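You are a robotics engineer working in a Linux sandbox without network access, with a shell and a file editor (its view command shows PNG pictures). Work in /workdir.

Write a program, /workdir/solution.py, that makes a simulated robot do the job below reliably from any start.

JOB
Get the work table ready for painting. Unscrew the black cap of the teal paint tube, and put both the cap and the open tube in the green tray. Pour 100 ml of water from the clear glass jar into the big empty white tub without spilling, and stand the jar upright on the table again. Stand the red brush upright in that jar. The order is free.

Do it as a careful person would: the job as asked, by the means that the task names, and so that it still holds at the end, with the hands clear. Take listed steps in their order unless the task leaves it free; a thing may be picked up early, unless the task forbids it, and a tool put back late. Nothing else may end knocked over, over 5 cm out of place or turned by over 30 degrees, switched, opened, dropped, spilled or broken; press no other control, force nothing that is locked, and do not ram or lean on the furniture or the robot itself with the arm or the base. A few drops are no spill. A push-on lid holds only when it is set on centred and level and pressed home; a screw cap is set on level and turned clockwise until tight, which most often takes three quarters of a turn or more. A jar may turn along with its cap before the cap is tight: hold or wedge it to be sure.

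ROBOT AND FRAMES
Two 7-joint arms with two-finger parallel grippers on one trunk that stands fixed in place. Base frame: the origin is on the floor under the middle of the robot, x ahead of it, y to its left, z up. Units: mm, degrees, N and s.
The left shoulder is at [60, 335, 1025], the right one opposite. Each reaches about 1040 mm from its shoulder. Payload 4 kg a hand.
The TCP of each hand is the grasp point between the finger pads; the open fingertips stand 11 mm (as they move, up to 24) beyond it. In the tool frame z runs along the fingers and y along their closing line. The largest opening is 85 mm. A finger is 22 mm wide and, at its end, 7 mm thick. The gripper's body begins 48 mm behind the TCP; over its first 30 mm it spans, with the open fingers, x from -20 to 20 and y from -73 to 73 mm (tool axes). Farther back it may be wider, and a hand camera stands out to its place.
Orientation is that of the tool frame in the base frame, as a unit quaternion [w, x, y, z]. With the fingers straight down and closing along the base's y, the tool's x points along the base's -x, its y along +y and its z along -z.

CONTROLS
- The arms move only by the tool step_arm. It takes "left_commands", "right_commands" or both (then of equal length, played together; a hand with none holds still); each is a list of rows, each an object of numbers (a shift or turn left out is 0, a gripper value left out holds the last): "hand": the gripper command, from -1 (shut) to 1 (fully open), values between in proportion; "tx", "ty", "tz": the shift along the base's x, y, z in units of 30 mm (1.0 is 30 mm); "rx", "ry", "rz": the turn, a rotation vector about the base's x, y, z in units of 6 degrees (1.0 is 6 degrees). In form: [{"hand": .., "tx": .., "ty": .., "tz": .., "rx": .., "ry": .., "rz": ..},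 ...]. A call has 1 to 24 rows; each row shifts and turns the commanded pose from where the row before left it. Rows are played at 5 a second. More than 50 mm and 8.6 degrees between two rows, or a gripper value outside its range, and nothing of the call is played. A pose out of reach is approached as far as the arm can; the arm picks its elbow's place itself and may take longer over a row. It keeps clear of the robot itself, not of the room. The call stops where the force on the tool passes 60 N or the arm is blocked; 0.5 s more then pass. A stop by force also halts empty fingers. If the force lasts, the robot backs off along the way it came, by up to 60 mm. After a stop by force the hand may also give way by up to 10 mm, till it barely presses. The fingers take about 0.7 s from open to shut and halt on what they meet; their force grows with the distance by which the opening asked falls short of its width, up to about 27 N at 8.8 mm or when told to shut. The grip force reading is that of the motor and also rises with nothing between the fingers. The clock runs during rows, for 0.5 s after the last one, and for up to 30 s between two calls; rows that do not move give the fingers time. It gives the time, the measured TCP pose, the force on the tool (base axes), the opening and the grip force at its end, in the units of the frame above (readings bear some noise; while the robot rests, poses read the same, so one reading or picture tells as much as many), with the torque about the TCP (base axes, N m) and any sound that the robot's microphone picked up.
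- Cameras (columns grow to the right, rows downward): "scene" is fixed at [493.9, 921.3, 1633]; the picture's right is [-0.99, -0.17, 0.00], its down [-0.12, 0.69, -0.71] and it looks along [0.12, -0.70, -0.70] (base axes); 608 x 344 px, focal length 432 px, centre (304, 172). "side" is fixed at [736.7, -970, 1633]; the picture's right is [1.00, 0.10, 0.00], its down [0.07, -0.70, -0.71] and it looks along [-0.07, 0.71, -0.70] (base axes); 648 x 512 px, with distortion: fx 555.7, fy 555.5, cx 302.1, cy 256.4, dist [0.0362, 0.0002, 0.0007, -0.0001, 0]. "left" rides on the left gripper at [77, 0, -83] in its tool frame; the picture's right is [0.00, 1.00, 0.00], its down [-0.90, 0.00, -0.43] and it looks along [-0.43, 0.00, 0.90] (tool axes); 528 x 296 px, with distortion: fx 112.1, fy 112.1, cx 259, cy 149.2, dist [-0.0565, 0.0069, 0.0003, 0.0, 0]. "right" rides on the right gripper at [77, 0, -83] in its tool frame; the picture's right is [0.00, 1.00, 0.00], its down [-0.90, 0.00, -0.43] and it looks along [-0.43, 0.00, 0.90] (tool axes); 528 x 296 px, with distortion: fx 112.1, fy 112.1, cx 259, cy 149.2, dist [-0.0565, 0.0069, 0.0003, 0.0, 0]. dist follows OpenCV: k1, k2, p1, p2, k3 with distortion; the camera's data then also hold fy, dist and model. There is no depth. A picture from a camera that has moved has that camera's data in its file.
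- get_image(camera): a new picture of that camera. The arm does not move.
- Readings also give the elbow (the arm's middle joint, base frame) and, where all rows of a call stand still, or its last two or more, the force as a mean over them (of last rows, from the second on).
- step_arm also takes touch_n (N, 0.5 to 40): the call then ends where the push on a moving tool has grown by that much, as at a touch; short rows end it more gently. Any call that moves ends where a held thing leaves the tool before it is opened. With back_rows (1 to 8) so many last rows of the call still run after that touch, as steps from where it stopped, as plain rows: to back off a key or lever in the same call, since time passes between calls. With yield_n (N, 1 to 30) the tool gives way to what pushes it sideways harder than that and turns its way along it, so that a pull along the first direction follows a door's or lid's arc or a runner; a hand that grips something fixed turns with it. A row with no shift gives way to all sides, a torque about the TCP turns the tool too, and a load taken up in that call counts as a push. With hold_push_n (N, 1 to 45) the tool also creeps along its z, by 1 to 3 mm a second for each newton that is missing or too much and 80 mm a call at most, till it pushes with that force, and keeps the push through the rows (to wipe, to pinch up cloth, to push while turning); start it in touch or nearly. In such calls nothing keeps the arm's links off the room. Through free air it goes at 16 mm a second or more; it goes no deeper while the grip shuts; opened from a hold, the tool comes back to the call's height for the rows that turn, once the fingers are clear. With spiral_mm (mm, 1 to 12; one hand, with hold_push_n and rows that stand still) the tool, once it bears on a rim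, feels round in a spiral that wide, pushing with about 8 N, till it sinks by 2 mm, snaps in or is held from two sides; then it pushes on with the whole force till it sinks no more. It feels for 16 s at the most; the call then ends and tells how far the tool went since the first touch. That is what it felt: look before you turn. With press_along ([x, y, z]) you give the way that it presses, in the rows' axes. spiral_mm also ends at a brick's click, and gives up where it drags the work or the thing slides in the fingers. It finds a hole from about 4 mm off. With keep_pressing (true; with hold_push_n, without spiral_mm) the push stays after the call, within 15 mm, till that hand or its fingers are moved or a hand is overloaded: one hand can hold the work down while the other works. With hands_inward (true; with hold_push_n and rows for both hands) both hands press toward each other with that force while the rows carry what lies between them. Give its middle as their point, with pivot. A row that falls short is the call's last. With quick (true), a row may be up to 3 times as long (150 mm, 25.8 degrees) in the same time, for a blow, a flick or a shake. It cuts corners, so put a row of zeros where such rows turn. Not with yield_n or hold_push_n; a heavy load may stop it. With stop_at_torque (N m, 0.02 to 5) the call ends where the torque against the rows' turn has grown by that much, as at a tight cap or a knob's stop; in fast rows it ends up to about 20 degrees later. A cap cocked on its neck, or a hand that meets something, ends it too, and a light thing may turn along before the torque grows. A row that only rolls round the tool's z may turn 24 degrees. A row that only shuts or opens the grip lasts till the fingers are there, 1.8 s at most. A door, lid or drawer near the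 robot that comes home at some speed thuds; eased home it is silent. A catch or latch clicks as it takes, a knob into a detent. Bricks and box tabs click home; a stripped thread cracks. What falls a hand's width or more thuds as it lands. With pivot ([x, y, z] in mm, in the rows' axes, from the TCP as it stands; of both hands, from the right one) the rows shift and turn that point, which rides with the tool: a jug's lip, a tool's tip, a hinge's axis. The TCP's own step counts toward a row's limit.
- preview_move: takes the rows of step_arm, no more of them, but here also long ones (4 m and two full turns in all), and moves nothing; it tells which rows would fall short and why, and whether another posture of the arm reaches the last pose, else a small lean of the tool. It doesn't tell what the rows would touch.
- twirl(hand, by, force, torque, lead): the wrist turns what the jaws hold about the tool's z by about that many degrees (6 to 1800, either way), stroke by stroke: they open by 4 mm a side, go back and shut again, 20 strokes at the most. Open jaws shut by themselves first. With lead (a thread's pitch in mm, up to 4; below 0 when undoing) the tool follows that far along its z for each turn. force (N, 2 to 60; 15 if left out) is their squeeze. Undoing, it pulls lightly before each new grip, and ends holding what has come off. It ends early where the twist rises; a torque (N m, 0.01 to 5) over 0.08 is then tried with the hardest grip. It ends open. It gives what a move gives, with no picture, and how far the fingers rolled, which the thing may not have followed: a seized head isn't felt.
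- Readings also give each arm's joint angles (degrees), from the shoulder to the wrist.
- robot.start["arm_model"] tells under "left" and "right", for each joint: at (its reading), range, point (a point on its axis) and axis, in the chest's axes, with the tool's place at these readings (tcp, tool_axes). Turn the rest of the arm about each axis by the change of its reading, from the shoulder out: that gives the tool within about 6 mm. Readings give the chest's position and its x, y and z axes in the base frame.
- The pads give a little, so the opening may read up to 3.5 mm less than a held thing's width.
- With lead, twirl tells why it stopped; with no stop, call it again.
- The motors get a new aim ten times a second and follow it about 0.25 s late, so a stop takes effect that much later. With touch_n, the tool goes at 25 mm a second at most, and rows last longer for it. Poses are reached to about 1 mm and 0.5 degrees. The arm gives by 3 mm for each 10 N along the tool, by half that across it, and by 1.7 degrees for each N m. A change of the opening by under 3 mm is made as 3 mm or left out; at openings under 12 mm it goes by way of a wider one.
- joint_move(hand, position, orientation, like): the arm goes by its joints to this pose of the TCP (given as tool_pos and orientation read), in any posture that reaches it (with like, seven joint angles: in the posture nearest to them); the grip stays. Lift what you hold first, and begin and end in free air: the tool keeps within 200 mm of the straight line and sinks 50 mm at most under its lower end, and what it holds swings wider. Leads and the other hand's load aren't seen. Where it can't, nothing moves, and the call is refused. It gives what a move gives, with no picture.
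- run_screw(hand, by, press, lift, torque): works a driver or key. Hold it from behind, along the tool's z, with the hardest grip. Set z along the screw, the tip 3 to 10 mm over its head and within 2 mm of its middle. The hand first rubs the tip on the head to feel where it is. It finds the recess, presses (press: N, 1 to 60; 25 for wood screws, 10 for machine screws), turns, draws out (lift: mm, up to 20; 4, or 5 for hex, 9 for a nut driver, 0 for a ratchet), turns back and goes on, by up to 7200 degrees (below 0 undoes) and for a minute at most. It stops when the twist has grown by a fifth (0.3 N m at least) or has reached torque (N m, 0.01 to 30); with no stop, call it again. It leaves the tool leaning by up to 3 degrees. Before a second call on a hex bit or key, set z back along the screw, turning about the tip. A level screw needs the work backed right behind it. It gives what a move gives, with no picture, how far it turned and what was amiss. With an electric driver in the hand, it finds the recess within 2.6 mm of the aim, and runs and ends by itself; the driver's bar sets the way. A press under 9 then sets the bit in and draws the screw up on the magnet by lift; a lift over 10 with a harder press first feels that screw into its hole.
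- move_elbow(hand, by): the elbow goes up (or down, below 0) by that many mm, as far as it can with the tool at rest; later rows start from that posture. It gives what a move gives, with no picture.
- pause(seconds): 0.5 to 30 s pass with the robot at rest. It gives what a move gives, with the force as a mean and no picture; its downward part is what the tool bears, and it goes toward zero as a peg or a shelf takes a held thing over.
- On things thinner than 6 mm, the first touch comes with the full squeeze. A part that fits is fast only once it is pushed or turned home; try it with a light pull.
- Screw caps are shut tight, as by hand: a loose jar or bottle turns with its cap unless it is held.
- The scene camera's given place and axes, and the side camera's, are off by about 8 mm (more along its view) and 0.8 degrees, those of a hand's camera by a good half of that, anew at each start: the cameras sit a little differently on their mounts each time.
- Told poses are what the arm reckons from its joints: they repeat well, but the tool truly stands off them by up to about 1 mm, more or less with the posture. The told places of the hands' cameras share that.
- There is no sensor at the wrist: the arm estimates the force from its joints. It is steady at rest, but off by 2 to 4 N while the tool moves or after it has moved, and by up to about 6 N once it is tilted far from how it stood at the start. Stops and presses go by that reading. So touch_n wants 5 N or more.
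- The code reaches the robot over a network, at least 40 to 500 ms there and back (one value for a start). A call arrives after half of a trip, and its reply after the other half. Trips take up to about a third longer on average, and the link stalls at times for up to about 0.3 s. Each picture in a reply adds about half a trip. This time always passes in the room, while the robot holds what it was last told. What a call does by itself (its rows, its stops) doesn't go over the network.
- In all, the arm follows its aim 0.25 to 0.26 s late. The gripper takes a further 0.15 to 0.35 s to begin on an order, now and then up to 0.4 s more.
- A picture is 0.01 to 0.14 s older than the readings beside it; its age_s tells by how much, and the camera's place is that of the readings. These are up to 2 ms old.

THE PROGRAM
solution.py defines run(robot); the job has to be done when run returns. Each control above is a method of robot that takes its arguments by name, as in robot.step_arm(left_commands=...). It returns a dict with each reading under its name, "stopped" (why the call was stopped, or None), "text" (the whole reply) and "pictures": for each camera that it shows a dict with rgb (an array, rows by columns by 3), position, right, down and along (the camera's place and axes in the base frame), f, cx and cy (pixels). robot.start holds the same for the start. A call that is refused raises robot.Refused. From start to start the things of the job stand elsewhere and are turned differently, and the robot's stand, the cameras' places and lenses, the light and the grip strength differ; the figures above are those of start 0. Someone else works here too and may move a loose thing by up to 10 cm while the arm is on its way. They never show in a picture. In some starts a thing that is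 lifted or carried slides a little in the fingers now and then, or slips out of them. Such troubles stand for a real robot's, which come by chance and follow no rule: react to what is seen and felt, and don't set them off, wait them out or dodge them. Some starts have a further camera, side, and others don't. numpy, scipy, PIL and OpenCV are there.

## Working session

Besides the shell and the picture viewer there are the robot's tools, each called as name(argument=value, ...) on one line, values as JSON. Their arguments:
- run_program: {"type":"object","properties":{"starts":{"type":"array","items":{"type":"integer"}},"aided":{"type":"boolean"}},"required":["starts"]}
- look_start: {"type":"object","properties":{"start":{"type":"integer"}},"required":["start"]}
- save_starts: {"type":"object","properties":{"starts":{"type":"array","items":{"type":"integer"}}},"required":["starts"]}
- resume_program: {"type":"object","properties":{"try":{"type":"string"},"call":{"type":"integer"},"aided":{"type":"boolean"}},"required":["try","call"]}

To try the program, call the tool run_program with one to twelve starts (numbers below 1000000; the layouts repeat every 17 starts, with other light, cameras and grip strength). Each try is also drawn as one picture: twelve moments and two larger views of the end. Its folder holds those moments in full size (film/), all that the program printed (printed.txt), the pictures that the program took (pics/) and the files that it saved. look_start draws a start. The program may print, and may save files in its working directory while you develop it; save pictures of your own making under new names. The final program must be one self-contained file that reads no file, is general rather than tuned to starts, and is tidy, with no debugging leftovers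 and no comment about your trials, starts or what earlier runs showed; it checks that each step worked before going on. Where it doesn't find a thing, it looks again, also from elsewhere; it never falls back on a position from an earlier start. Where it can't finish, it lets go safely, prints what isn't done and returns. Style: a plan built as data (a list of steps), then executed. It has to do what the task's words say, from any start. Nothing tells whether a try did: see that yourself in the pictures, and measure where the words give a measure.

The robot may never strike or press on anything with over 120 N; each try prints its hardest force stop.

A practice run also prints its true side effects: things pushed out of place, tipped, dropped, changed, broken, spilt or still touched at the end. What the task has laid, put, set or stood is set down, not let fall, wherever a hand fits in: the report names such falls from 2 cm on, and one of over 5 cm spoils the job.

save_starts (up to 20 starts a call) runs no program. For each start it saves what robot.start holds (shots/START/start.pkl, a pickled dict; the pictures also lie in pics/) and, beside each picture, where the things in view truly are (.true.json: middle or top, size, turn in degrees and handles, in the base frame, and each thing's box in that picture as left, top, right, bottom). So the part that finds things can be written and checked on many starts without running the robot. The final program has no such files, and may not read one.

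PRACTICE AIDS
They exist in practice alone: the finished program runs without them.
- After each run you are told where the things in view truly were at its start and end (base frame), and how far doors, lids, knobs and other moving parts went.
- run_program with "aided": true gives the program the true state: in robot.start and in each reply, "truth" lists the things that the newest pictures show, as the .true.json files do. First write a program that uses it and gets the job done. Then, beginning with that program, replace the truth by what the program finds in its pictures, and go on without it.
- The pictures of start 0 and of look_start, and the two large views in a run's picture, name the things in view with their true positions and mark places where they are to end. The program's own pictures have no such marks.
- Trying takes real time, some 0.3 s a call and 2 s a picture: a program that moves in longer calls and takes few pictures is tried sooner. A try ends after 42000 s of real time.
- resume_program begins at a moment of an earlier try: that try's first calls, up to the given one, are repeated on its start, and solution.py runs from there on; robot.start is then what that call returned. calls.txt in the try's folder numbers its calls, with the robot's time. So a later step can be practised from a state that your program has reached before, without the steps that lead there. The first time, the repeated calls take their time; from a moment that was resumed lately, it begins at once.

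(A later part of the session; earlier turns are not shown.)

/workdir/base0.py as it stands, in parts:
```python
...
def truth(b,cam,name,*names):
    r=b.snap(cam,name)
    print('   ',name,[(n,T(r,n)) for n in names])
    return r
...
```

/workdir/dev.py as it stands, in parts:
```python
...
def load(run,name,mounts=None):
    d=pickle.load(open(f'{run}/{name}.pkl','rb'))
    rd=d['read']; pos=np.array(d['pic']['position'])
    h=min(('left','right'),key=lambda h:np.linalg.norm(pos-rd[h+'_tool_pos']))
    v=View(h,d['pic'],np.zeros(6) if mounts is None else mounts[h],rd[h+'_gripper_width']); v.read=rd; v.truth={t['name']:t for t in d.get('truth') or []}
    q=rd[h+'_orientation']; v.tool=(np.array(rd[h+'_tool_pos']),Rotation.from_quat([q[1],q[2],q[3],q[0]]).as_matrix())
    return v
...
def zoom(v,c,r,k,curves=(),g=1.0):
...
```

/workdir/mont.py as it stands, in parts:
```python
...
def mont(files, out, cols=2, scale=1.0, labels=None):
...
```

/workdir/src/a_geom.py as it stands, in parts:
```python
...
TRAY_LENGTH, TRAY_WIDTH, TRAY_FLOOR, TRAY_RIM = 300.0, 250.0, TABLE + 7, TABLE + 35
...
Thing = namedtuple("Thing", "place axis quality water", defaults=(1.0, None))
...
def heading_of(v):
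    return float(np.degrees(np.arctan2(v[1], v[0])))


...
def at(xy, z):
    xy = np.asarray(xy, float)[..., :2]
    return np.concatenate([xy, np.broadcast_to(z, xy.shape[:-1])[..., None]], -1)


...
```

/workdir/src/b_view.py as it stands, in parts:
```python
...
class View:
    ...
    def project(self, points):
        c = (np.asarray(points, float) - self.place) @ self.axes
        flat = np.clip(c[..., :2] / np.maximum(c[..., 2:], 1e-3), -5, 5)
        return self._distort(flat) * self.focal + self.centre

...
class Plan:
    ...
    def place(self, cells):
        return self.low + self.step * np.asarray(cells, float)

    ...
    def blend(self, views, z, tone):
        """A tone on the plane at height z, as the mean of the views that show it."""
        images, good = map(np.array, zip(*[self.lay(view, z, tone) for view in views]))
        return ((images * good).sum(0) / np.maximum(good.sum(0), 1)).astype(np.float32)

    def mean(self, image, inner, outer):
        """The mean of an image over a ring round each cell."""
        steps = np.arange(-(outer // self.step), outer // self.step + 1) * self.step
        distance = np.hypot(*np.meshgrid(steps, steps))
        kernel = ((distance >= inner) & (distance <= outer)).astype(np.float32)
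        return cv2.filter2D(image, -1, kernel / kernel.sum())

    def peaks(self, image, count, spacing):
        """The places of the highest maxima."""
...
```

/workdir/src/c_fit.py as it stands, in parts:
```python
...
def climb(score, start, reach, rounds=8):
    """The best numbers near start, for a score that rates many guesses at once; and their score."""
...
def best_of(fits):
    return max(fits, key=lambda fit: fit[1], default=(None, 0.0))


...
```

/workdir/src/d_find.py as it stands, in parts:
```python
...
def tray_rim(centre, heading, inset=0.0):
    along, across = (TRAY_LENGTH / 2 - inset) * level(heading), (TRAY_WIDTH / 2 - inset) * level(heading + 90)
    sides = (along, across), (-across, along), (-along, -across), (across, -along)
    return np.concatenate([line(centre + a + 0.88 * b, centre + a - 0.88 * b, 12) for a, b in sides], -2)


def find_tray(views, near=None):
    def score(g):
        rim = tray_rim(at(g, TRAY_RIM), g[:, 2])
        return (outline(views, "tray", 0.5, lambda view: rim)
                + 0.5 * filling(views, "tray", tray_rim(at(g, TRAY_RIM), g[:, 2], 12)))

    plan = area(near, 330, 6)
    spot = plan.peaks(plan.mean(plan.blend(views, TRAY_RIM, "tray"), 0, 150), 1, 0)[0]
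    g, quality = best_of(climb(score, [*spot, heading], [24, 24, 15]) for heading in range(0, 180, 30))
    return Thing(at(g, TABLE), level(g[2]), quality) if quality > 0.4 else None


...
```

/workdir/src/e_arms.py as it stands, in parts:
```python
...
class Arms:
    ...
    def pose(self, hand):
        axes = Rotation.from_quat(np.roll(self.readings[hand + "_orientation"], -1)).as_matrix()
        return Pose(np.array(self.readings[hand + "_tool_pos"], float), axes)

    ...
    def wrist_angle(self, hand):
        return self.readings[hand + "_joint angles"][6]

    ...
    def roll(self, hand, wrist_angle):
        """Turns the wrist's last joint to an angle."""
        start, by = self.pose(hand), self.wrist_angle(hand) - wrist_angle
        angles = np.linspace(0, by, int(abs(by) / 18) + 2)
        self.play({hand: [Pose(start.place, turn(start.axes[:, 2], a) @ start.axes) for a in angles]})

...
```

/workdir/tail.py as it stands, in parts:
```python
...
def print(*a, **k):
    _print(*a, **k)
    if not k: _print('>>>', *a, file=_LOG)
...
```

```bash
cd /workdir && sed -n 308,390p src/g_job.py; ls runs; ls runs/008_start34; cat kin.py mont.py
```

```text
        if not self.in_tray(name):
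            raise Setback(f"the {name} is not inside the tray")

    def stow_cap(self):
        if self.in_tray("cap"):
            return
        if self.holder("cap") == "left":
            self.arms.move(right=[self.arms.pose("right").above(1000), vantage("right", (480, 520, 1050), -20, 25)])
            if self.put_cap_from_left():
                return
        if not self.holder("cap"):
            pose = self.close_in("right", "cap", self.cap_grasp, [(120, 0), (50, 0)])
            self.grasp("right", "cap", pose)
        self.put_cap("right", self.cap_pose_right)

    def cap_pose_left(self, spot, floor):
        """The left hand's pose with the cap touching down at a spot, or None if it is out of reach."""
        heading = heading_of(spot - SHOULDERS["left"])
        for tilt in (35, 40, 45, 50, 55):
            pose = Pose(at(spot, floor), attitude(heading, tilt))
            pose = pose.raised(CAP_RADIUS * np.sin(np.radians(tilt))).backed(CAP_LENGTH)
            if reaches("left", pose):
                return pose
        return None

    def put_cap_from_left(self):
        """Puts the cap in the tray, or where that is too far, on the table for the right hand; tells which."""
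        def in_tray():
            return choose([(0, pose) for pose in [self.cap_pose_left(self.cap_berth(), TRAY_FLOOR)] if pose], "the tray")

        if self.cap_pose_left(self.cap_berth(), TRAY_FLOOR):
            self.put_cap("left", in_tray)
            return True
        self.put_back("left")
        self.arms.move(left=[self.arms.pose("left").backed(130)])
        self.refind("cap", [self.arms.look("left")])
        self.arms.move(left=[vantage("left", *FURTHER_LOOKS[0])])
        return False

    def put_cap(self, hand, berth_for):
        berth = self.bring_over_tray(hand, berth_for)
        self.arms.move(**{hand: [berth.raised(12)]}, speed=30)
        self.set_down(hand, berth, 12)
        self.release(hand)
        self.stowed.add("cap")
        self.arms.move(**{hand: [berth.raised(30), berth.raised(90).backed(60)]}, speed=35)
        self.check_in_tray("cap", hand)

    def cap_grasp(self, cap):
        def options():
            headings = range(-75, 106, 15) if cap.axis[2] > 0.5 else heading_of(cap.axis) + np.array([0, 180])
            for heading in headings:
                for tilt in (0, 15, 30):
                    towards = level(heading_of(cap.place - SHOULDERS["right"]))
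                    axes = turn(np.cross(towards, UP), tilt) @ attitude(heading, 0)
                    pose = Pose(cap.place + (14 - min(cap.place[2] - TABLE - 12, 6)) * UP, axes)
                    if reaches("right", pose):
                        yield min(self.room(pose, 62, "cap"), 12) - 0.03 * abs(wrap(heading - 15)) - 0.1 * tilt, pose
        return choose(options(), "take the cap")

    def cap_pose_right(self):
        tray, load = self.thing("tray"), self.loads["right"]
        cap = load.taken.carrying(load.held)
        height = cap.place[2] + (0 if inside(tray, cap.place) > 0 else TRAY_FLOOR - TABLE)

        def options():
            for spot in tray_rim(at(tray.place, height), heading_of(tray.axis), 55):
                for heading in range(-45, 76, 30):
                    axes = turn(UP, heading - heading_of(load.taken.axes[:, 0])) @ load.taken.axes
                    pose = Pose(spot - axes @ load.held.place, axes)
                    if reaches("right", pose):
                        free = clearance(spot[None], self.obstacles("tray")[len(self.pots) + 1:])
                        yield min(self.room(pose, 60), 12) + min(free, 60) - 0.02 * apart(spot, SHOULDERS["right"]), pose
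        return choose(options(), "put the cap in the tray")

    # ------------------------------------------------------------ jar and water

    def jar_grasp(self, jar):
        liked = np.interp(jar.place[0], [400, 640], [85, 52])

        def options():
            for heading in liked + np.arange(-40, 41, 5):
                pose = Pose(jar.place + JAR_HOLD * UP - 5 * level(heading), attitude(heading, JAR_TILT))
002_start0
003_start0
004_start0
005_start0
006_start0
007_start0
007_start20
007_start21
007_start23
007_start27
007_start30
008_start34
008_start36
008_start39
calls.txt
film
film.png
log.txt
mounts.pk
p002.pkl
p003.pkl
p005.pkl
p006.pkl
p008.pkl
p009.pkl
p011.pkl
p012.pkl
p014.pkl
p016.pkl
p020.pkl
p022.pkl
p023.pkl
p025.pkl
p026.pkl
p032.pkl
p033.pkl
pics
printed.txt
solution.py
from base0 import *
class Kin:
    def __init__(s,start,h):
        m=start['arm_model'][h]; s.at=np.array(m['at']); s.rng=np.array(m['range'])
        o=np.array(start['chest position']); s.P=np.array(m['point'])+o; s.A=np.array([unit(a) for a in m['axis']])
        s.tcp=np.array(m['tcp'])+o; s.R=Rot.from_matrix(np.array(m['tool_axes']).T).as_matrix()
    def fk(s,q):
        R=np.eye(3); t=np.zeros(3); P=[];A=[]
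        for i in range(7):
            P.append(R@s.P[i]+t); A.append(R@s.A[i])
            Ri=cv2.Rodrigues(s.A[i]*np.radians(q[i]-s.at[i]))[0]
            t=t+R@(s.P[i]-Ri@s.P[i]); R=R@Ri
        return R@s.tcp+t,R@s.R,np.array(P),np.array(A)
    def ik(s,p,R,q0,it=100,pref=None):
        q=np.array(q0,float)
        for k in range(it):
            x,Rx,P,A=s.fk(q)
            e=np.r_[p-x,300*cv2.Rodrigues(R@Rx.T)[0].ravel()]
            if np.linalg.norm(e)<0.2 and (pref is None or k>30): break
            J=np.vstack([np.cross(A,x-P).T,300*A.T])
            Ji=J.T@np.linalg.inv(J@J.T+100*np.eye(6))
            dq=np.degrees(Ji@e)
            if pref is not None and k<30: dq+=0.3*(np.eye(7)-Ji@J)@(pref-q)
            dq*=min(1,10/max(1e-9,np.abs(dq).max()))
            q=np.clip(q+dq,s.rng[:,0],s.rng[:,1])
        return q,np.linalg.norm(e),P
if __name__=='__main__':
    st=pickle.load(open('shots/0/start.pkl','rb'))
    K={h:Kin(st,h) for h in('left','right')}
    print(K['right'].fk([-39.8, 90.4, -70.2, 109.6, -6.0, -6.2, 101.4])[:3])
    def path(h,wps,q):
        k=K[h]; p,R=k.fk(q)[:2]
        for (p1,R1) in wps:
            rv=Rot.from_matrix(R1@R.T).as_rotvec(); worst=0
            for a in np.linspace(0,1,15)[1:]:
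                q,e,P=k.ik(p+(np.array(p1)-p)*a,Rot.from_rotvec(rv*a).as_matrix()@R,q); worst=max(worst,e)
            p,R=np.array(p1,float),R1
            print(h,p1,q.round(0),round(worst,1),'elbow',P[3].round(0),'wrist',P[5].round(0))
        return q
    q=path('right',[([560,-150,1000],hand_R(180,0)),([560,-150,1000],hand_R(90,0)),([560,-150,1000],hand_R(0,0)),([560,-150,900],hand_R(45,10)),([560,-150,900],hand_R(65,70)),([600,-60,830],hand_R(65,70))],K['right'].at)
    print()
    q=path('right',[([560,-150,1000],hand_R(45,0)),([610,-100,766],hand_R(45,35)),([500,-80,950],hand_R(90,55)),([800,-330,770],hand_R(0,35)),([394,-150,800],hand_R(90,75)),([394,-48,800],hand_R(90,75)),([438,331,980],hand_R(65,75))],K['right'].at)
    q=path('left',[([500,200,1050],hand_R(-90,0)),([500,60,1000],hand_R(-90,70)),([730,-210,770],hand_R(-40,45)),([650,-340,770],hand_R(-48,45))],K['left'].at)
import sys, cv2, numpy as np
def mont(files, out, cols=2, scale=1.0, labels=None):
    ims=[cv2.imread(f) if isinstance(f,str) else f for f in files]
    ims=[cv2.resize(i,None,fx=scale,fy=scale,interpolation=cv2.INTER_CUBIC) for i in ims]
    h=max(i.shape[0] for i in ims); w=max(i.shape[1] for i in ims)
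    rows=(len(ims)+cols-1)//cols
    M=np.zeros((rows*h,cols*w,3),np.uint8)
    for k,i in enumerate(ims):
        r,c=divmod(k,cols)
        M[r*h:r*h+i.shape[0],c*w:c*w+i.shape[1]]=i
        lab=labels[k] if labels else (files[k][-28:] if isinstance(files[k],str) else str(k))
        cv2.putText(M,lab,(c*w+3,r*h+14),cv2.FONT_HERSHEY_SIMPLEX,0.45,(0,255,255),1)
    cv2.imwrite(out,M)
if __name__=='__main__':
    mont(sys.argv[4:],sys.argv[1],int(sys.argv[2]),float(sys.argv[3]))
```

```bash
cd /workdir && cut -c1-260 runs/008_start34/log.txt | head -70
```

```text
1 t2.7 rows7 move<look_round<survey l[ 579  189 1011] w85.1 g0 F[ 0  0 -1] q[ 20  33  10  68  -5  80 129] r[ 580 -190 1010] w85.1 g0 F[0 0 1] q[ -6  39 -42  66  25  83 107]  ["left joints allow a turn about the tool's z of: [60.0, -340.0]", "right joints allow
2 img left look<look_round<survey tube[ 637 -127  754]/85 tray[ 830 -310  757]/0 jar[639  29 790]/0 tub[586 449 819]/0 brush[921  70 855]/8 gesso pot lid[760 108 789]/0 tube cap[690 -73 760]/85 yellow paint pot lid[765 -80 789]/0 varnish pot lid[795 210 789]/0
3 img right look<look_round<survey tube[ 637 -127  754]/85 tray[ 830 -310  757]/0 jar[639  29 790]/0 tub[586 449 819]/0 brush[921  70 855]/8 gesso pot lid[760 108 789]/0 tube cap[690 -73 760]/85 yellow paint pot lid[765 -80 789]/0 varnish pot lid[795 210 789]/
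4 t6.5 rows11 move<look_round<survey l[521 230 999] w85.1 g0 F[0 0 1] q[-12  30   8  98 -53  78 129] r[ 520 -230 1000] w85.1 g0 F[1 0 0] q[-50  42 -54  96 -21  57 101]  ["left joints allow a turn about the tool's z of: [50.0, -320.0]", "right joints allow a tu
5 img left look<look_round<survey tube[ 637 -127  754]/85 tray[ 830 -310  757]/0 jar[639  29 790]/0 tub[586 449 819]/0 brush[921  70 855]/8 tube cap[690 -73 760]/85 gesso pot lid[760 108 789]/0 varnish pot lid[795 210 789]/0 yellow paint pot lid[765 -80 789]/0
6 img right look<look_round<survey tube[ 637 -127  754]/85 tray[ 830 -310  757]/0 jar[639  29 790]/0 tub[586 449 819]/0 brush[921  70 855]/8 tube cap[690 -73 760]/85 gesso pot lid[760 108 789]/0 varnish pot lid[795 210 789]/0 yellow paint pot lid[765 -80 789]/
7 t9.0 rows8 move<look_round<survey l[ 500  180 1001] w85.1 g0 F[ 0  1 -1] q[ 40  13  33 106 -24  48  46] r[ 501 -180 1000] w85.1 g0 F[2 0 2] q[ -5  14 -21 105  -5  44  28]  ["left joints allow a turn about the tool's z of: [140.0, -260.0]", "right joints allo
8 img left look<look_round<survey tube[ 637 -127  754]/85 tray[ 830 -310  757]/0 jar[639  29 790]/0 tub[586 449 819]/0 brush[921  70 855]/8 tube cap[690 -73 760]/85 gesso pot lid[760 108 789]/0 yellow paint pot lid[765 -80 789]/0 gesso pot[760 108 766]/0 varni
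9 img right look<look_round<survey tube[ 637 -127  754]/85 tray[ 830 -310  757]/0 jar[639  29 790]/0 tub[586 449 819]/0 brush[921  70 855]/8 tube cap[690 -73 760]/85 gesso pot lid[760 108 789]/0 yellow paint pot lid[765 -80 789]/0 gesso pot[760 108 766]/0 varn
10 t11.5 rows8 move<look_round<survey l[540 170 999] w85.1 g0 F[ 1  0 -2] q[ 72  25  62 102 -13  44 -24] r[ 539 -170 1000] w85.1 g0 F[ 0 -1  0] q[ 43  17  19 101  15  44 -50]  ["left joints allow a turn about the tool's z of: [230.0, -190.0]", "right joints al
11 img left look<look_round<survey tube[ 637 -127  754]/85 tray[ 830 -310  757]/0 jar[639  29 790]/0 tub[586 449 819]/0 brush[921  70 855]/8 tube cap[690 -73 760]/85 gesso pot lid[760 108 789]/0 yellow paint pot lid[765 -80 789]/0 varnish pot lid[795 210 789]/
12 img right look<look_round<survey tube[ 637 -127  754]/85 tray[ 830 -310  757]/0 jar[639  29 790]/0 tub[586 449 819]/0 brush[921  70 855]/8 tube cap[690 -73 760]/85 gesso pot lid[760 108 789]/0 yellow paint pot lid[765 -80 789]/0 varnish pot lid[795 210 789]
     find_tray [ 824.1 -305.9  740. ] h91.1 r0.0 q1.07  0.52s
     find_tub [588. 449. 740.] h0.0 r90.0 q0.68  0.25s
     find_tube [ 637.8 -127.3  754. ] h44.7 r5.0 q0.66  0.34s
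     find_jar [638.4  28.1 740. ] h0.0 r90.0 q0.47 w63.5 0.87s
     find_brush [939.5  75.1 961. ] h19.6 r79.9 q0.56  0.57s
>>> Done: look over the table.
13 t21.1 rows9 move<close_in<take_tube r[ 631 -135  875] w66.5 g0 F[-1  0  3] q[ -2  39 -22  94   2  28  30]  ["right joints allow a turn about the tool's z of: [260.0, -190.0]"]
14 img right look<close_in<take_tube tube[ 637 -127  754]/85 tray[ 830 -310  757]/0 jar[639  29 790]/0 tub[586 449 819]/0 brush[921  70 855]/8 tube cap[690 -73 760]/85 yellow paint pot lid[765 -80 789]/0 yellow paint pot[765 -80 766]/0 green paint pot lid[800 
     find_tube [ 636.8 -128.   754. ] h45.3 r5.0 q0.72  0.08s
15 t22.4 rows3 move<close_in<take_tube r[ 649 -114  811] w66.5 g0 F[-1 -1  1] q[  2  47 -20  91   4  22  29]  ["right joints allow a turn about the tool's z of: [260.0, -190.0]"]
16 img right look<close_in<take_tube tube[ 637 -127  754]/85 tray[ 830 -310  757]/0 jar[639  29 790]/0 tub[586 449 819]/0 brush[921  70 855]/8 tube cap[690 -73 760]/85 yellow paint pot lid[765 -80 789]/0 yellow paint pot[765 -80 766]/0 green paint pot lid[800 
     find_tube [ 636.7 -128.4  754. ] h45.3 r5.0 q0.70  0.04s
17 t25.1 rows10 feel<grasp<take_tube r[ 665 -101  766] w66.0 g0 F[-1 -1  2] q[  4  53 -18  88   4  19  29]  ["right joints allow a turn about the tool's z of: [260.0, -190.0]"]
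18 t26.4 rows1 grip<grasp<take_tube r[ 666 -101  766] w36.3 g24 F[0 0 2] q[  4  53 -19  88   4  18  30]  ["right joints allow a turn about the tool's z of: [260.0, -190.0]"]
19 t28.2 rows6 move<take_tube<unscrew_cap r[ 665 -100  920] w36.3 g23 F[ 1 -1 -1] q[  3  40 -21  81   2  38  28]  ["right joints allow a turn about the tool's z of: [240.0, -190.0]"]
20 img right look<see_held_tube<unscrew_cap tube[ 637 -128  908]/85 tray[ 830 -310  757]/0 jar[639  29 790]/0 tub[586 449 819]/0 brush[921  70 855]/8 tube cap[690 -74 914]/85 yellow paint pot lid[765 -80 789]/0 yellow paint pot[765 -80 766]/0 green paint pot l
     find_held_tube [ 638.1 -130.1  897.5] h46.2 r8.0 q0.47  0.15s
21 t32.7 rows15 move<unscrew_cap l[ 560   69 1023] w56.4 g0 F[-1  0  0] q[-17  41 -23  92 -58  65 122] r[558 -78 943] w36.1 g22 F[2 0 0] q[-26  49 -56  90  -2  44  76]  ["left joints allow a turn about the tool's z of: [140.0, -300.0]", "right joints allow a t
22 img left look<see_held_tube<unscrew_cap tube[ 557 -111  919]/67 tray[ 830 -310  757]/0 jar[639  29 790]/0 tub[586 449 819]/0 brush[921  70 855]/8 tube cap[558 -42 949]/67 yellow paint pot lid[765 -80 789]/0 yellow paint pot[765 -80 766]/0 green paint pot li
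23 img right look<see_held_tube<unscrew_cap tube[ 557 -111  919]/67 tray[ 830 -310  757]/0 jar[639  29 790]/0 tub[586 449 819]/0 brush[921  70 855]/8 tube cap[558 -42 949]/67 yellow paint pot lid[765 -80 789]/0 yellow paint pot[765 -80 766]/0 green paint pot l
     find_held_tube [ 557.7 -111.2  917.7] h89.7 r23.1 q0.53  0.26s
24 t34.3 rows3 move<unscrew_cap l[558   6 967] w56.4 g0 F[-2  0  1] q[-12  48 -26  94 -63  55 130]  ["left joints allow a turn about the tool's z of: [140.0, -310.0]"]
25 img left look<see_held_tube<unscrew_cap tube[ 557 -112  919]/67 tray[ 830 -310  757]/0 jar[639  29 790]/0 tub[586 449 819]/0 brush[921  70 855]/8 tube cap[558 -42 949]/67 yellow paint pot lid[765 -80 789]/0 yellow paint pot[765 -80 766]/0 gesso pot lid[760 
26 img right look<see_held_tube<unscrew_cap tube[ 557 -111  919]/67 tray[ 830 -310  757]/0 jar[639  29 790]/0 tub[586 449 819]/0 brush[921  70 855]/8 tube cap[558 -42 949]/67 yellow paint pot lid[765 -80 789]/0 yellow paint pot[765 -80 766]/0 gesso pot lid[760
     find_held_tube [ 559.6 -111.5  918.5] h91.0 r22.9 q0.50  0.29s
27 t37.0 rows8 feel<unscrew_cap l[558 -31 954] w56.4 g0 F[-1  0  1] q[ -9  50 -28  95 -68  49 133]  ["left joints allow a turn about the tool's z of: [150.0, -310.0]"]
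28 t65.7 twirl unscrew_cap l[558 -20 958] w36.8 g24 F[ 0 -1  0] q[   4   45   -5   95  -78   64 -154] STOP it has come off its thread and is still held ['fingers rolled: -470.0', 'strokes: 3']
29 t67.2 rows5 move<unscrew_cap l[557  53 990] w36.8 g24 F[-1 -2  0] q[  -3   41   -3   95  -72   72 -156]  ["left joints allow a turn about the tool's z of: [360.0, -20.0]"]
30 t68.9 rows17 roll<unscrew_cap l[556  53 989] w36.8 g24 F[0 0 0] q[  13   42   22   96  -82   86 -175]  ['left hand out of reach, approached as far as the arm can: row 2 (row 2: joint 7 at its end (1 is at the shoulder); short by 0.0 mm and 11.0 degrees)', "
>>> Done: unscrew the cap.
31 t71.5 rows9 move<bring_over_tray<stow_tube r[ 846 -312  943] w36.1 g23 F[ 1 -1  0] q[ -9  67 -25  18   6  79  45]  ["right joints allow a turn about the tool's z of: [220.0, -130.0]"]
32 img right look<bring_over_tray<stow_tube tube[ 817 -340  927]/80 tray[ 830 -310  757]/0 jar[639  29 790]/0 tub[586 449 819]/0 brush[921  70 855]/8 tube cap[556  42 985]/68 yellow paint pot lid[765 -80 789]/0 gesso pot lid[760 108 789]/0 yellow paint pot[765
     find_tray [ 830.4 -314.1  740. ] h90.4 r0.0 q0.90  0.09s
33 img right look<see_held_tube<stow_tube tube[ 817 -340  926]/80 tray[ 830 -310  757]/0 jar[639  29 790]/0 tub[586 449 819]/0 brush[921  70 855]/8 tube cap[556  42 985]/68 yellow paint pot lid[765 -80 789]/0 gesso pot lid[760 108 789]/0 yellow paint pot[765 -
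     find_held_tube [ 824.  -333.2  911.1] h43.9 r28.2 q0.26  0.08s
>>> Setback in 'put the open tube in the tray': no way to lay the tube in the tray is in reach.
34 t73.4 pause regroup   
35 t75.2 rows5 lift_clear<regroup l[ 556  108 1020] w36.8 g24 F[ 0  0 -1] q[  20   45   46   95  -86  105 -175]  ["left joints allow a turn about the tool's z of: [350.0, 0.0]"]
36 t76.5 rows4 lift_clear<regroup r[ 845 -313  980] w36.1 g23 F[-1 -1 -1] q[ -6  71 -24   1   6  91  46]  ["right joints allow a turn about the tool's z of: [220.0, -130.0]"]
37 t77.4 rows7 roll<regroup l[ 555  107 1021] w36.8 g24 F[0 0 0] q[  22   46   50   95  -88  108 -175]  ['left hand out of reach, approached as far as the arm can: row 1 (row 1: joint 7 at its end (1 is at the shoulder); short by 1.0 mm and 16.0 degrees)', "le
38 t78.1 rows19 move<regroup l[ 554  108 1021] w36.8 g24 F[ 0 -1  0] q[  23   47   52   95  -88  108 -175]  ['left hand out of reach, approached as far as the arm can: row 1 (row 1: joint 7 at its end (1 is at the shoulder); short by 6.0 mm and 4.0 degrees)', 
>>> Setback in 'put the open tube in the tray': the left hand fell short (None).
39 t79.7 pause regroup   
40 t81.2 rows5 lift_clear<regroup l[ 553  163 1045] w36.8 g24 F[-1 -1  1] q[  17   46   54   92  -85  114 -175]  ["left joints allow a turn about the tool's z of: [350.0, 0.0]"]
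41 t82.4 rows3 lift_clear<regroup r[ 845 -313  980] w36.1 g23 F[-1 -1 -1] q[ -6  71 -24   1   6  91  46]  ["right joints allow a turn about the tool's z of: [220.0, -130.0]"]
42 t83.2 rows7 roll<regroup l[ 552  164 1044] w36.8 g24 F[0 0 1] q[  19   48   58   92  -87  118 -175]  ['left hand out of reach, approached as far as the arm can: row 1 (row 1: joint 6, 7 at its end (1 is at the shoulder); short by 1.0 mm and 16.0 degrees)', 
43 t84.0 rows19 move<regroup l[ 552  165 1043] w36.8 g24 F[0 0 1] q[  19   48   58   93  -87  117 -175]  ['left hand out of reach, approached as far as the arm can: row 1 (row 1: joint 6, 7 at its end (1 is at the shoulder); short by 4.0 mm and 3.0 degrees)', 
>>> Setback in 'put the open tube in the tray': the left hand fell short (None).
>>> Not done: put the open tube in the tray.
END t 84.0
```

View /workdir/runs/008_start34/film.png

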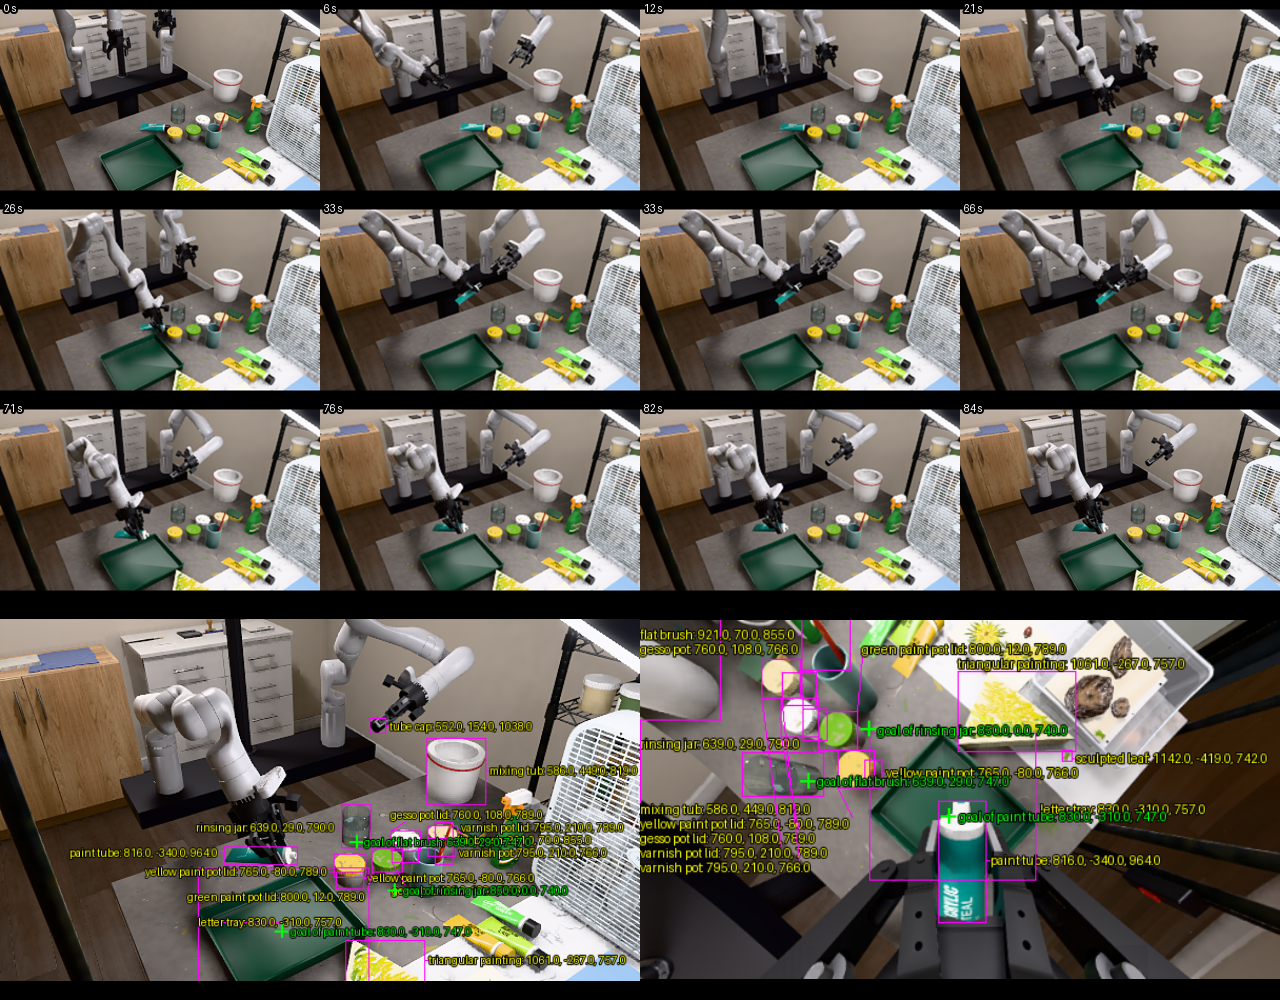

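```bash
cd /workdir && cat runs/008_start34/printed.txt | cut -c1-200; python3 -c "
import pickle,numpy as np
L=pickle.load(open('layouts.pk','rb'))
print(type(L))
for k in (L if isinstance(L,dict) else range(len(L))):
    t=L[k]
    if isinstance(t,list): t={x['name']:x for x in t}
    def c(n): 
        x=t.get(n); 
        return None if x is None else (np.round(x.get('centre',x.get('top'))).astype(int).tolist()[:2], round(x.get('turn',x.get('yaw',0))))
    print(k,[ (n,c(n)) for n in t if n in ('letter tray','paint tube','rinsing jar','mixing tub','flat brush')])
print(t.keys()); print(t['letter tray'])
"
```

```text
Done: look over the table.
Done: unscrew the cap.
Setback in 'put the open tube in the tray': no way to lay the tube in the tray is in reach.
Setback in 'put the open tube in the tray': the left hand fell short (None).
Setback in 'put the open tube in the tray': the left hand fell short (None).
Not done: put the open tube in the tray.
<class 'dict'>
0 [('paint tube', ([637, -127], 90)), ('letter tray', ([830, -310], 90)), ('rinsing jar', ([639, 29], 139)), ('mixing tub', ([586, 449], -42)), ('flat brush', ([921, 70], 110))]
1 [('paint tube', ([587, -127], 90)), ('letter tray', ([780, -310], 90)), ('rinsing jar', ([586, 105], 121)), ('mixing tub', ([549, 371], -61)), ('flat brush', ([871, 70], 110))]
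2 [('paint tube', ([587, -127], 90)), ('letter tray', ([720, -381], -174)), ('rinsing jar', ([598, 27], 143)), ('mixing tub', ([509, 223], 93)), ('flat brush', ([871, 70], 110))]
3 [('paint tube', ([537, -177], 90)), ('letter tray', ([602, -429], 170)), ('rinsing jar', ([394, -48], -169)), ('mixing tub', ([438, 331], -100)), ('flat brush', ([821, 20], 110))]
4 [('paint tube', ([537, -77], 90)), ('letter tray', ([583, -356], -154)), ('rinsing jar', ([393, 131], -57)), ('mixing tub', ([457, 330], -126)), ('flat brush', ([821, 120], 110))]
5 [('paint tube', ([587, -127], 90)), ('letter tray', ([716, -448], -169)), ('rinsing jar', ([553, 78], 23)), ('mixing tub', ([520, 421], 126)), ('flat brush', ([871, 70], 110))]
6 [('paint tube', ([587, -77], 90)), ('letter tray', ([780, -260], 90)), ('rinsing jar', ([571, 166], -1)), ('mixing tub', ([546, 357], 173)), ('flat brush', ([871, 120], 110))]
7 [('paint tube', ([537, -177], 90)), ('letter tray', ([730, -360], 90)), ('rinsing jar', ([408, 55], 133)), ('mixing tub', ([459, 375], 107)), ('flat brush', ([821, 20], 110))]
8 [('paint tube', ([587, -127], 90)), ('letter tray', ([780, -310], 90)), ('rinsing jar', ([450, 69], 73)), ('mixing tub', ([491, 415], 115)), ('flat brush', ([871, 70], 110))]
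9 [('paint tube', ([587, -177], 90)), ('letter tray', ([780, -360], 90)), ('rinsing jar', ([461, 20], 23)), ('mixing tub', ([540, 248], -51)), ('flat brush', ([871, 20], 110))]
10 [('paint tube', ([587, -127], 90)), ('letter tray', ([693, -433], 18)), ('rinsing jar', ([510, 12], 94)), ('mixing tub', ([489, 226], -72)), ('flat brush', ([871, 70], 110))]
11 [('paint tube', ([537, -177], 90)), ('letter tray', ([667, -410], 2)), ('rinsing jar', ([534, 36], -72)), ('mixing tub', ([491, 379], 47)), ('flat brush', ([821, 20], 110))]
12 [('paint tube', ([537, -127], 90)), ('letter tray', ([651, -392], 19)), ('rinsing jar', ([482, 45], 32)), ('mixing tub', ([481, 307], 115)), ('flat brush', ([821, 70], 110))]
13 [('paint tube', ([587, -127], 90)), ('letter tray', ([565, -391], 13)), ('rinsing jar', ([443, -92], 115)), ('mixing tub', ([505, 253], 87)), ('flat brush', ([871, 70], 110))]
14 [('paint tube', ([587, -77], 90)), ('letter tray', ([734, -356], -90)), ('rinsing jar', ([447, 158], 37)), ('mixing tub', ([502, 377], 155)), ('flat brush', ([871, 120], 110))]
15 [('paint tube', ([587, -127], 90)), ('letter tray', ([763, -375], -87)), ('rinsing jar', ([491, 35], 14)), ('mixing tub', ([505, 364], -9)), ('flat brush', ([871, 70], 110))]
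16 [('paint tube', ([587, -77], 90)), ('letter tray', ([679, -382], -91)), ('rinsing jar', ([552, 233], 118)), ('mixing tub', ([496, 474], -39)), ('flat brush', ([871, 120], 110))]
dict_keys(['paint tube', 'letter tray', 'rinsing jar', 'mixing tub', 'work table', 'flat brush', 'tube cap'])
{'name': 'letter tray', 'centre': [679.0, -382.0, 757.0], 'size': [300.0, 250.0, 35.0], 'yaw': -91.0, 'tilt': 0, 'foot_top_z': [740.0, 775.0], 'box': [107, 151, 178, 192]}
```

```bash
cd /workdir && python3 - <<'E'
import re
def sub(f,a,b,n=1):
    s=open(f).read(); assert s.count(a)>=1,(f,a); open(f,'w').write(s.replace(a,b) if n==0 else s.replace(a,b,n))
sub('src/e_arms.py',"start, by = self.pose(hand), self.wrist_angle(hand) - wrist_angle","start, by = self.pose(hand), wrist_angle - self.wrist_angle(hand)")
sub('src/d_find.py','''def find_tray(views, near=None):''','''def find_tray(views, near=None, heading=None):''')
sub('src/d_find.py','''    spot = plan.peaks(plan.mean(plan.blend(views, TRAY_RIM, "tray"), 0, 150), 1, 0)[0]
    g, quality = best_of(climb(score, [*spot, heading], [24, 24, 15]) for heading in range(0, 180, 30))
''','''    spots = plan.peaks(plan.mean(plan.blend(views, TRAY_RIM, "tray"), 0, 150), 1, 0) + ([] if near is None else [near[:2]])
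    headings = range(0, 180, 30) if heading is None else [heading - 20, heading, heading + 20]
    g, quality = best_of(climb(score, [*spot, h], [24, 24, 12]) for spot in spots for h in headings)
''')
E
cat > t7.py <<'E'
from dev import *
ims=[]
for run in sorted(glob.glob('runs/008*')):
    m=pickle.load(open(run+'/mounts.pk','rb'))
    for f in sorted(glob.glob(run+'/p0*.pkl')):
        d=pickle.load(open(f,'rb'))
        if 'bring_over' not in d['who']: continue
        v=load(run,f[-8:-4],m); k=Thing(*d['things']['tray']); t=v.truth['letter tray']
        r=find_tray([v],k.place,heading_of(k.axis))
        print(f,v.tool[0],t['centre'],t['yaw'],r and (r.place[:2]-t['centre'][:2],round(heading_of(r.axis)),round(r.quality,2)))
        ims.append(zoom(v,(264,148),(264,148),1.2,[v.project(tray_rim(at(t['centre'],TRAY_RIM),t['yaw']))]+([v.project(tray_rim(at(r.place,TRAY_RIM),heading_of(r.axis)))] if r else [])))
mont(ims[:8],'v/a.png',2)
E
python3 t7.py
```

```text
runs/008_start34/p032.pkl [ 845.8 -312.2  943.4] [830.0, -310.0, 757.0] 90.0 (array([ 0.22, -4.1 ]), 90, 0.9)
runs/008_start36/p032.pkl [ 759.4 -378.4  941.5] [720.0, -381.0, 757.0] -174.0 (array([-1.4, -3.3]), 7, 0.73)
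runs/008_start36/p034.pkl [ 777.4 -393.7  940.3] [720.0, -381.0, 757.0] -174.0 (array([ 26.26, -24.  ]), 96, 0.7)
runs/008_start36/p036.pkl [ 765.4 -382.   941.1] [720.0, -381.0, 757.0] -174.0 (array([-1.15, -3.72]), 8, 0.71)
runs/008_start36/p038.pkl [ 770.4 -349.2  939.8] [720.0, -381.0, 757.0] -174.0 (array([ 26.88, -22.36]), 97, 0.64)
runs/008_start39/p032.pkl [ 740.3 -455.9  942.4] [716.0, -448.0, 757.0] -169.0 (array([-0.9, -4.7]), 12, 0.77)
runs/008_start39/p034.pkl [ 759.4 -460.2  942.5] [716.0, -448.0, 757.0] -169.0 (array([ 29.29, -21.91]), 102, 0.74)
runs/008_start39/p036.pkl [ 779.2 -456.1  943.2] [716.0, -448.0, 757.0] -169.0 (array([ 28.07, -22.21]), 102, 0.66)
```

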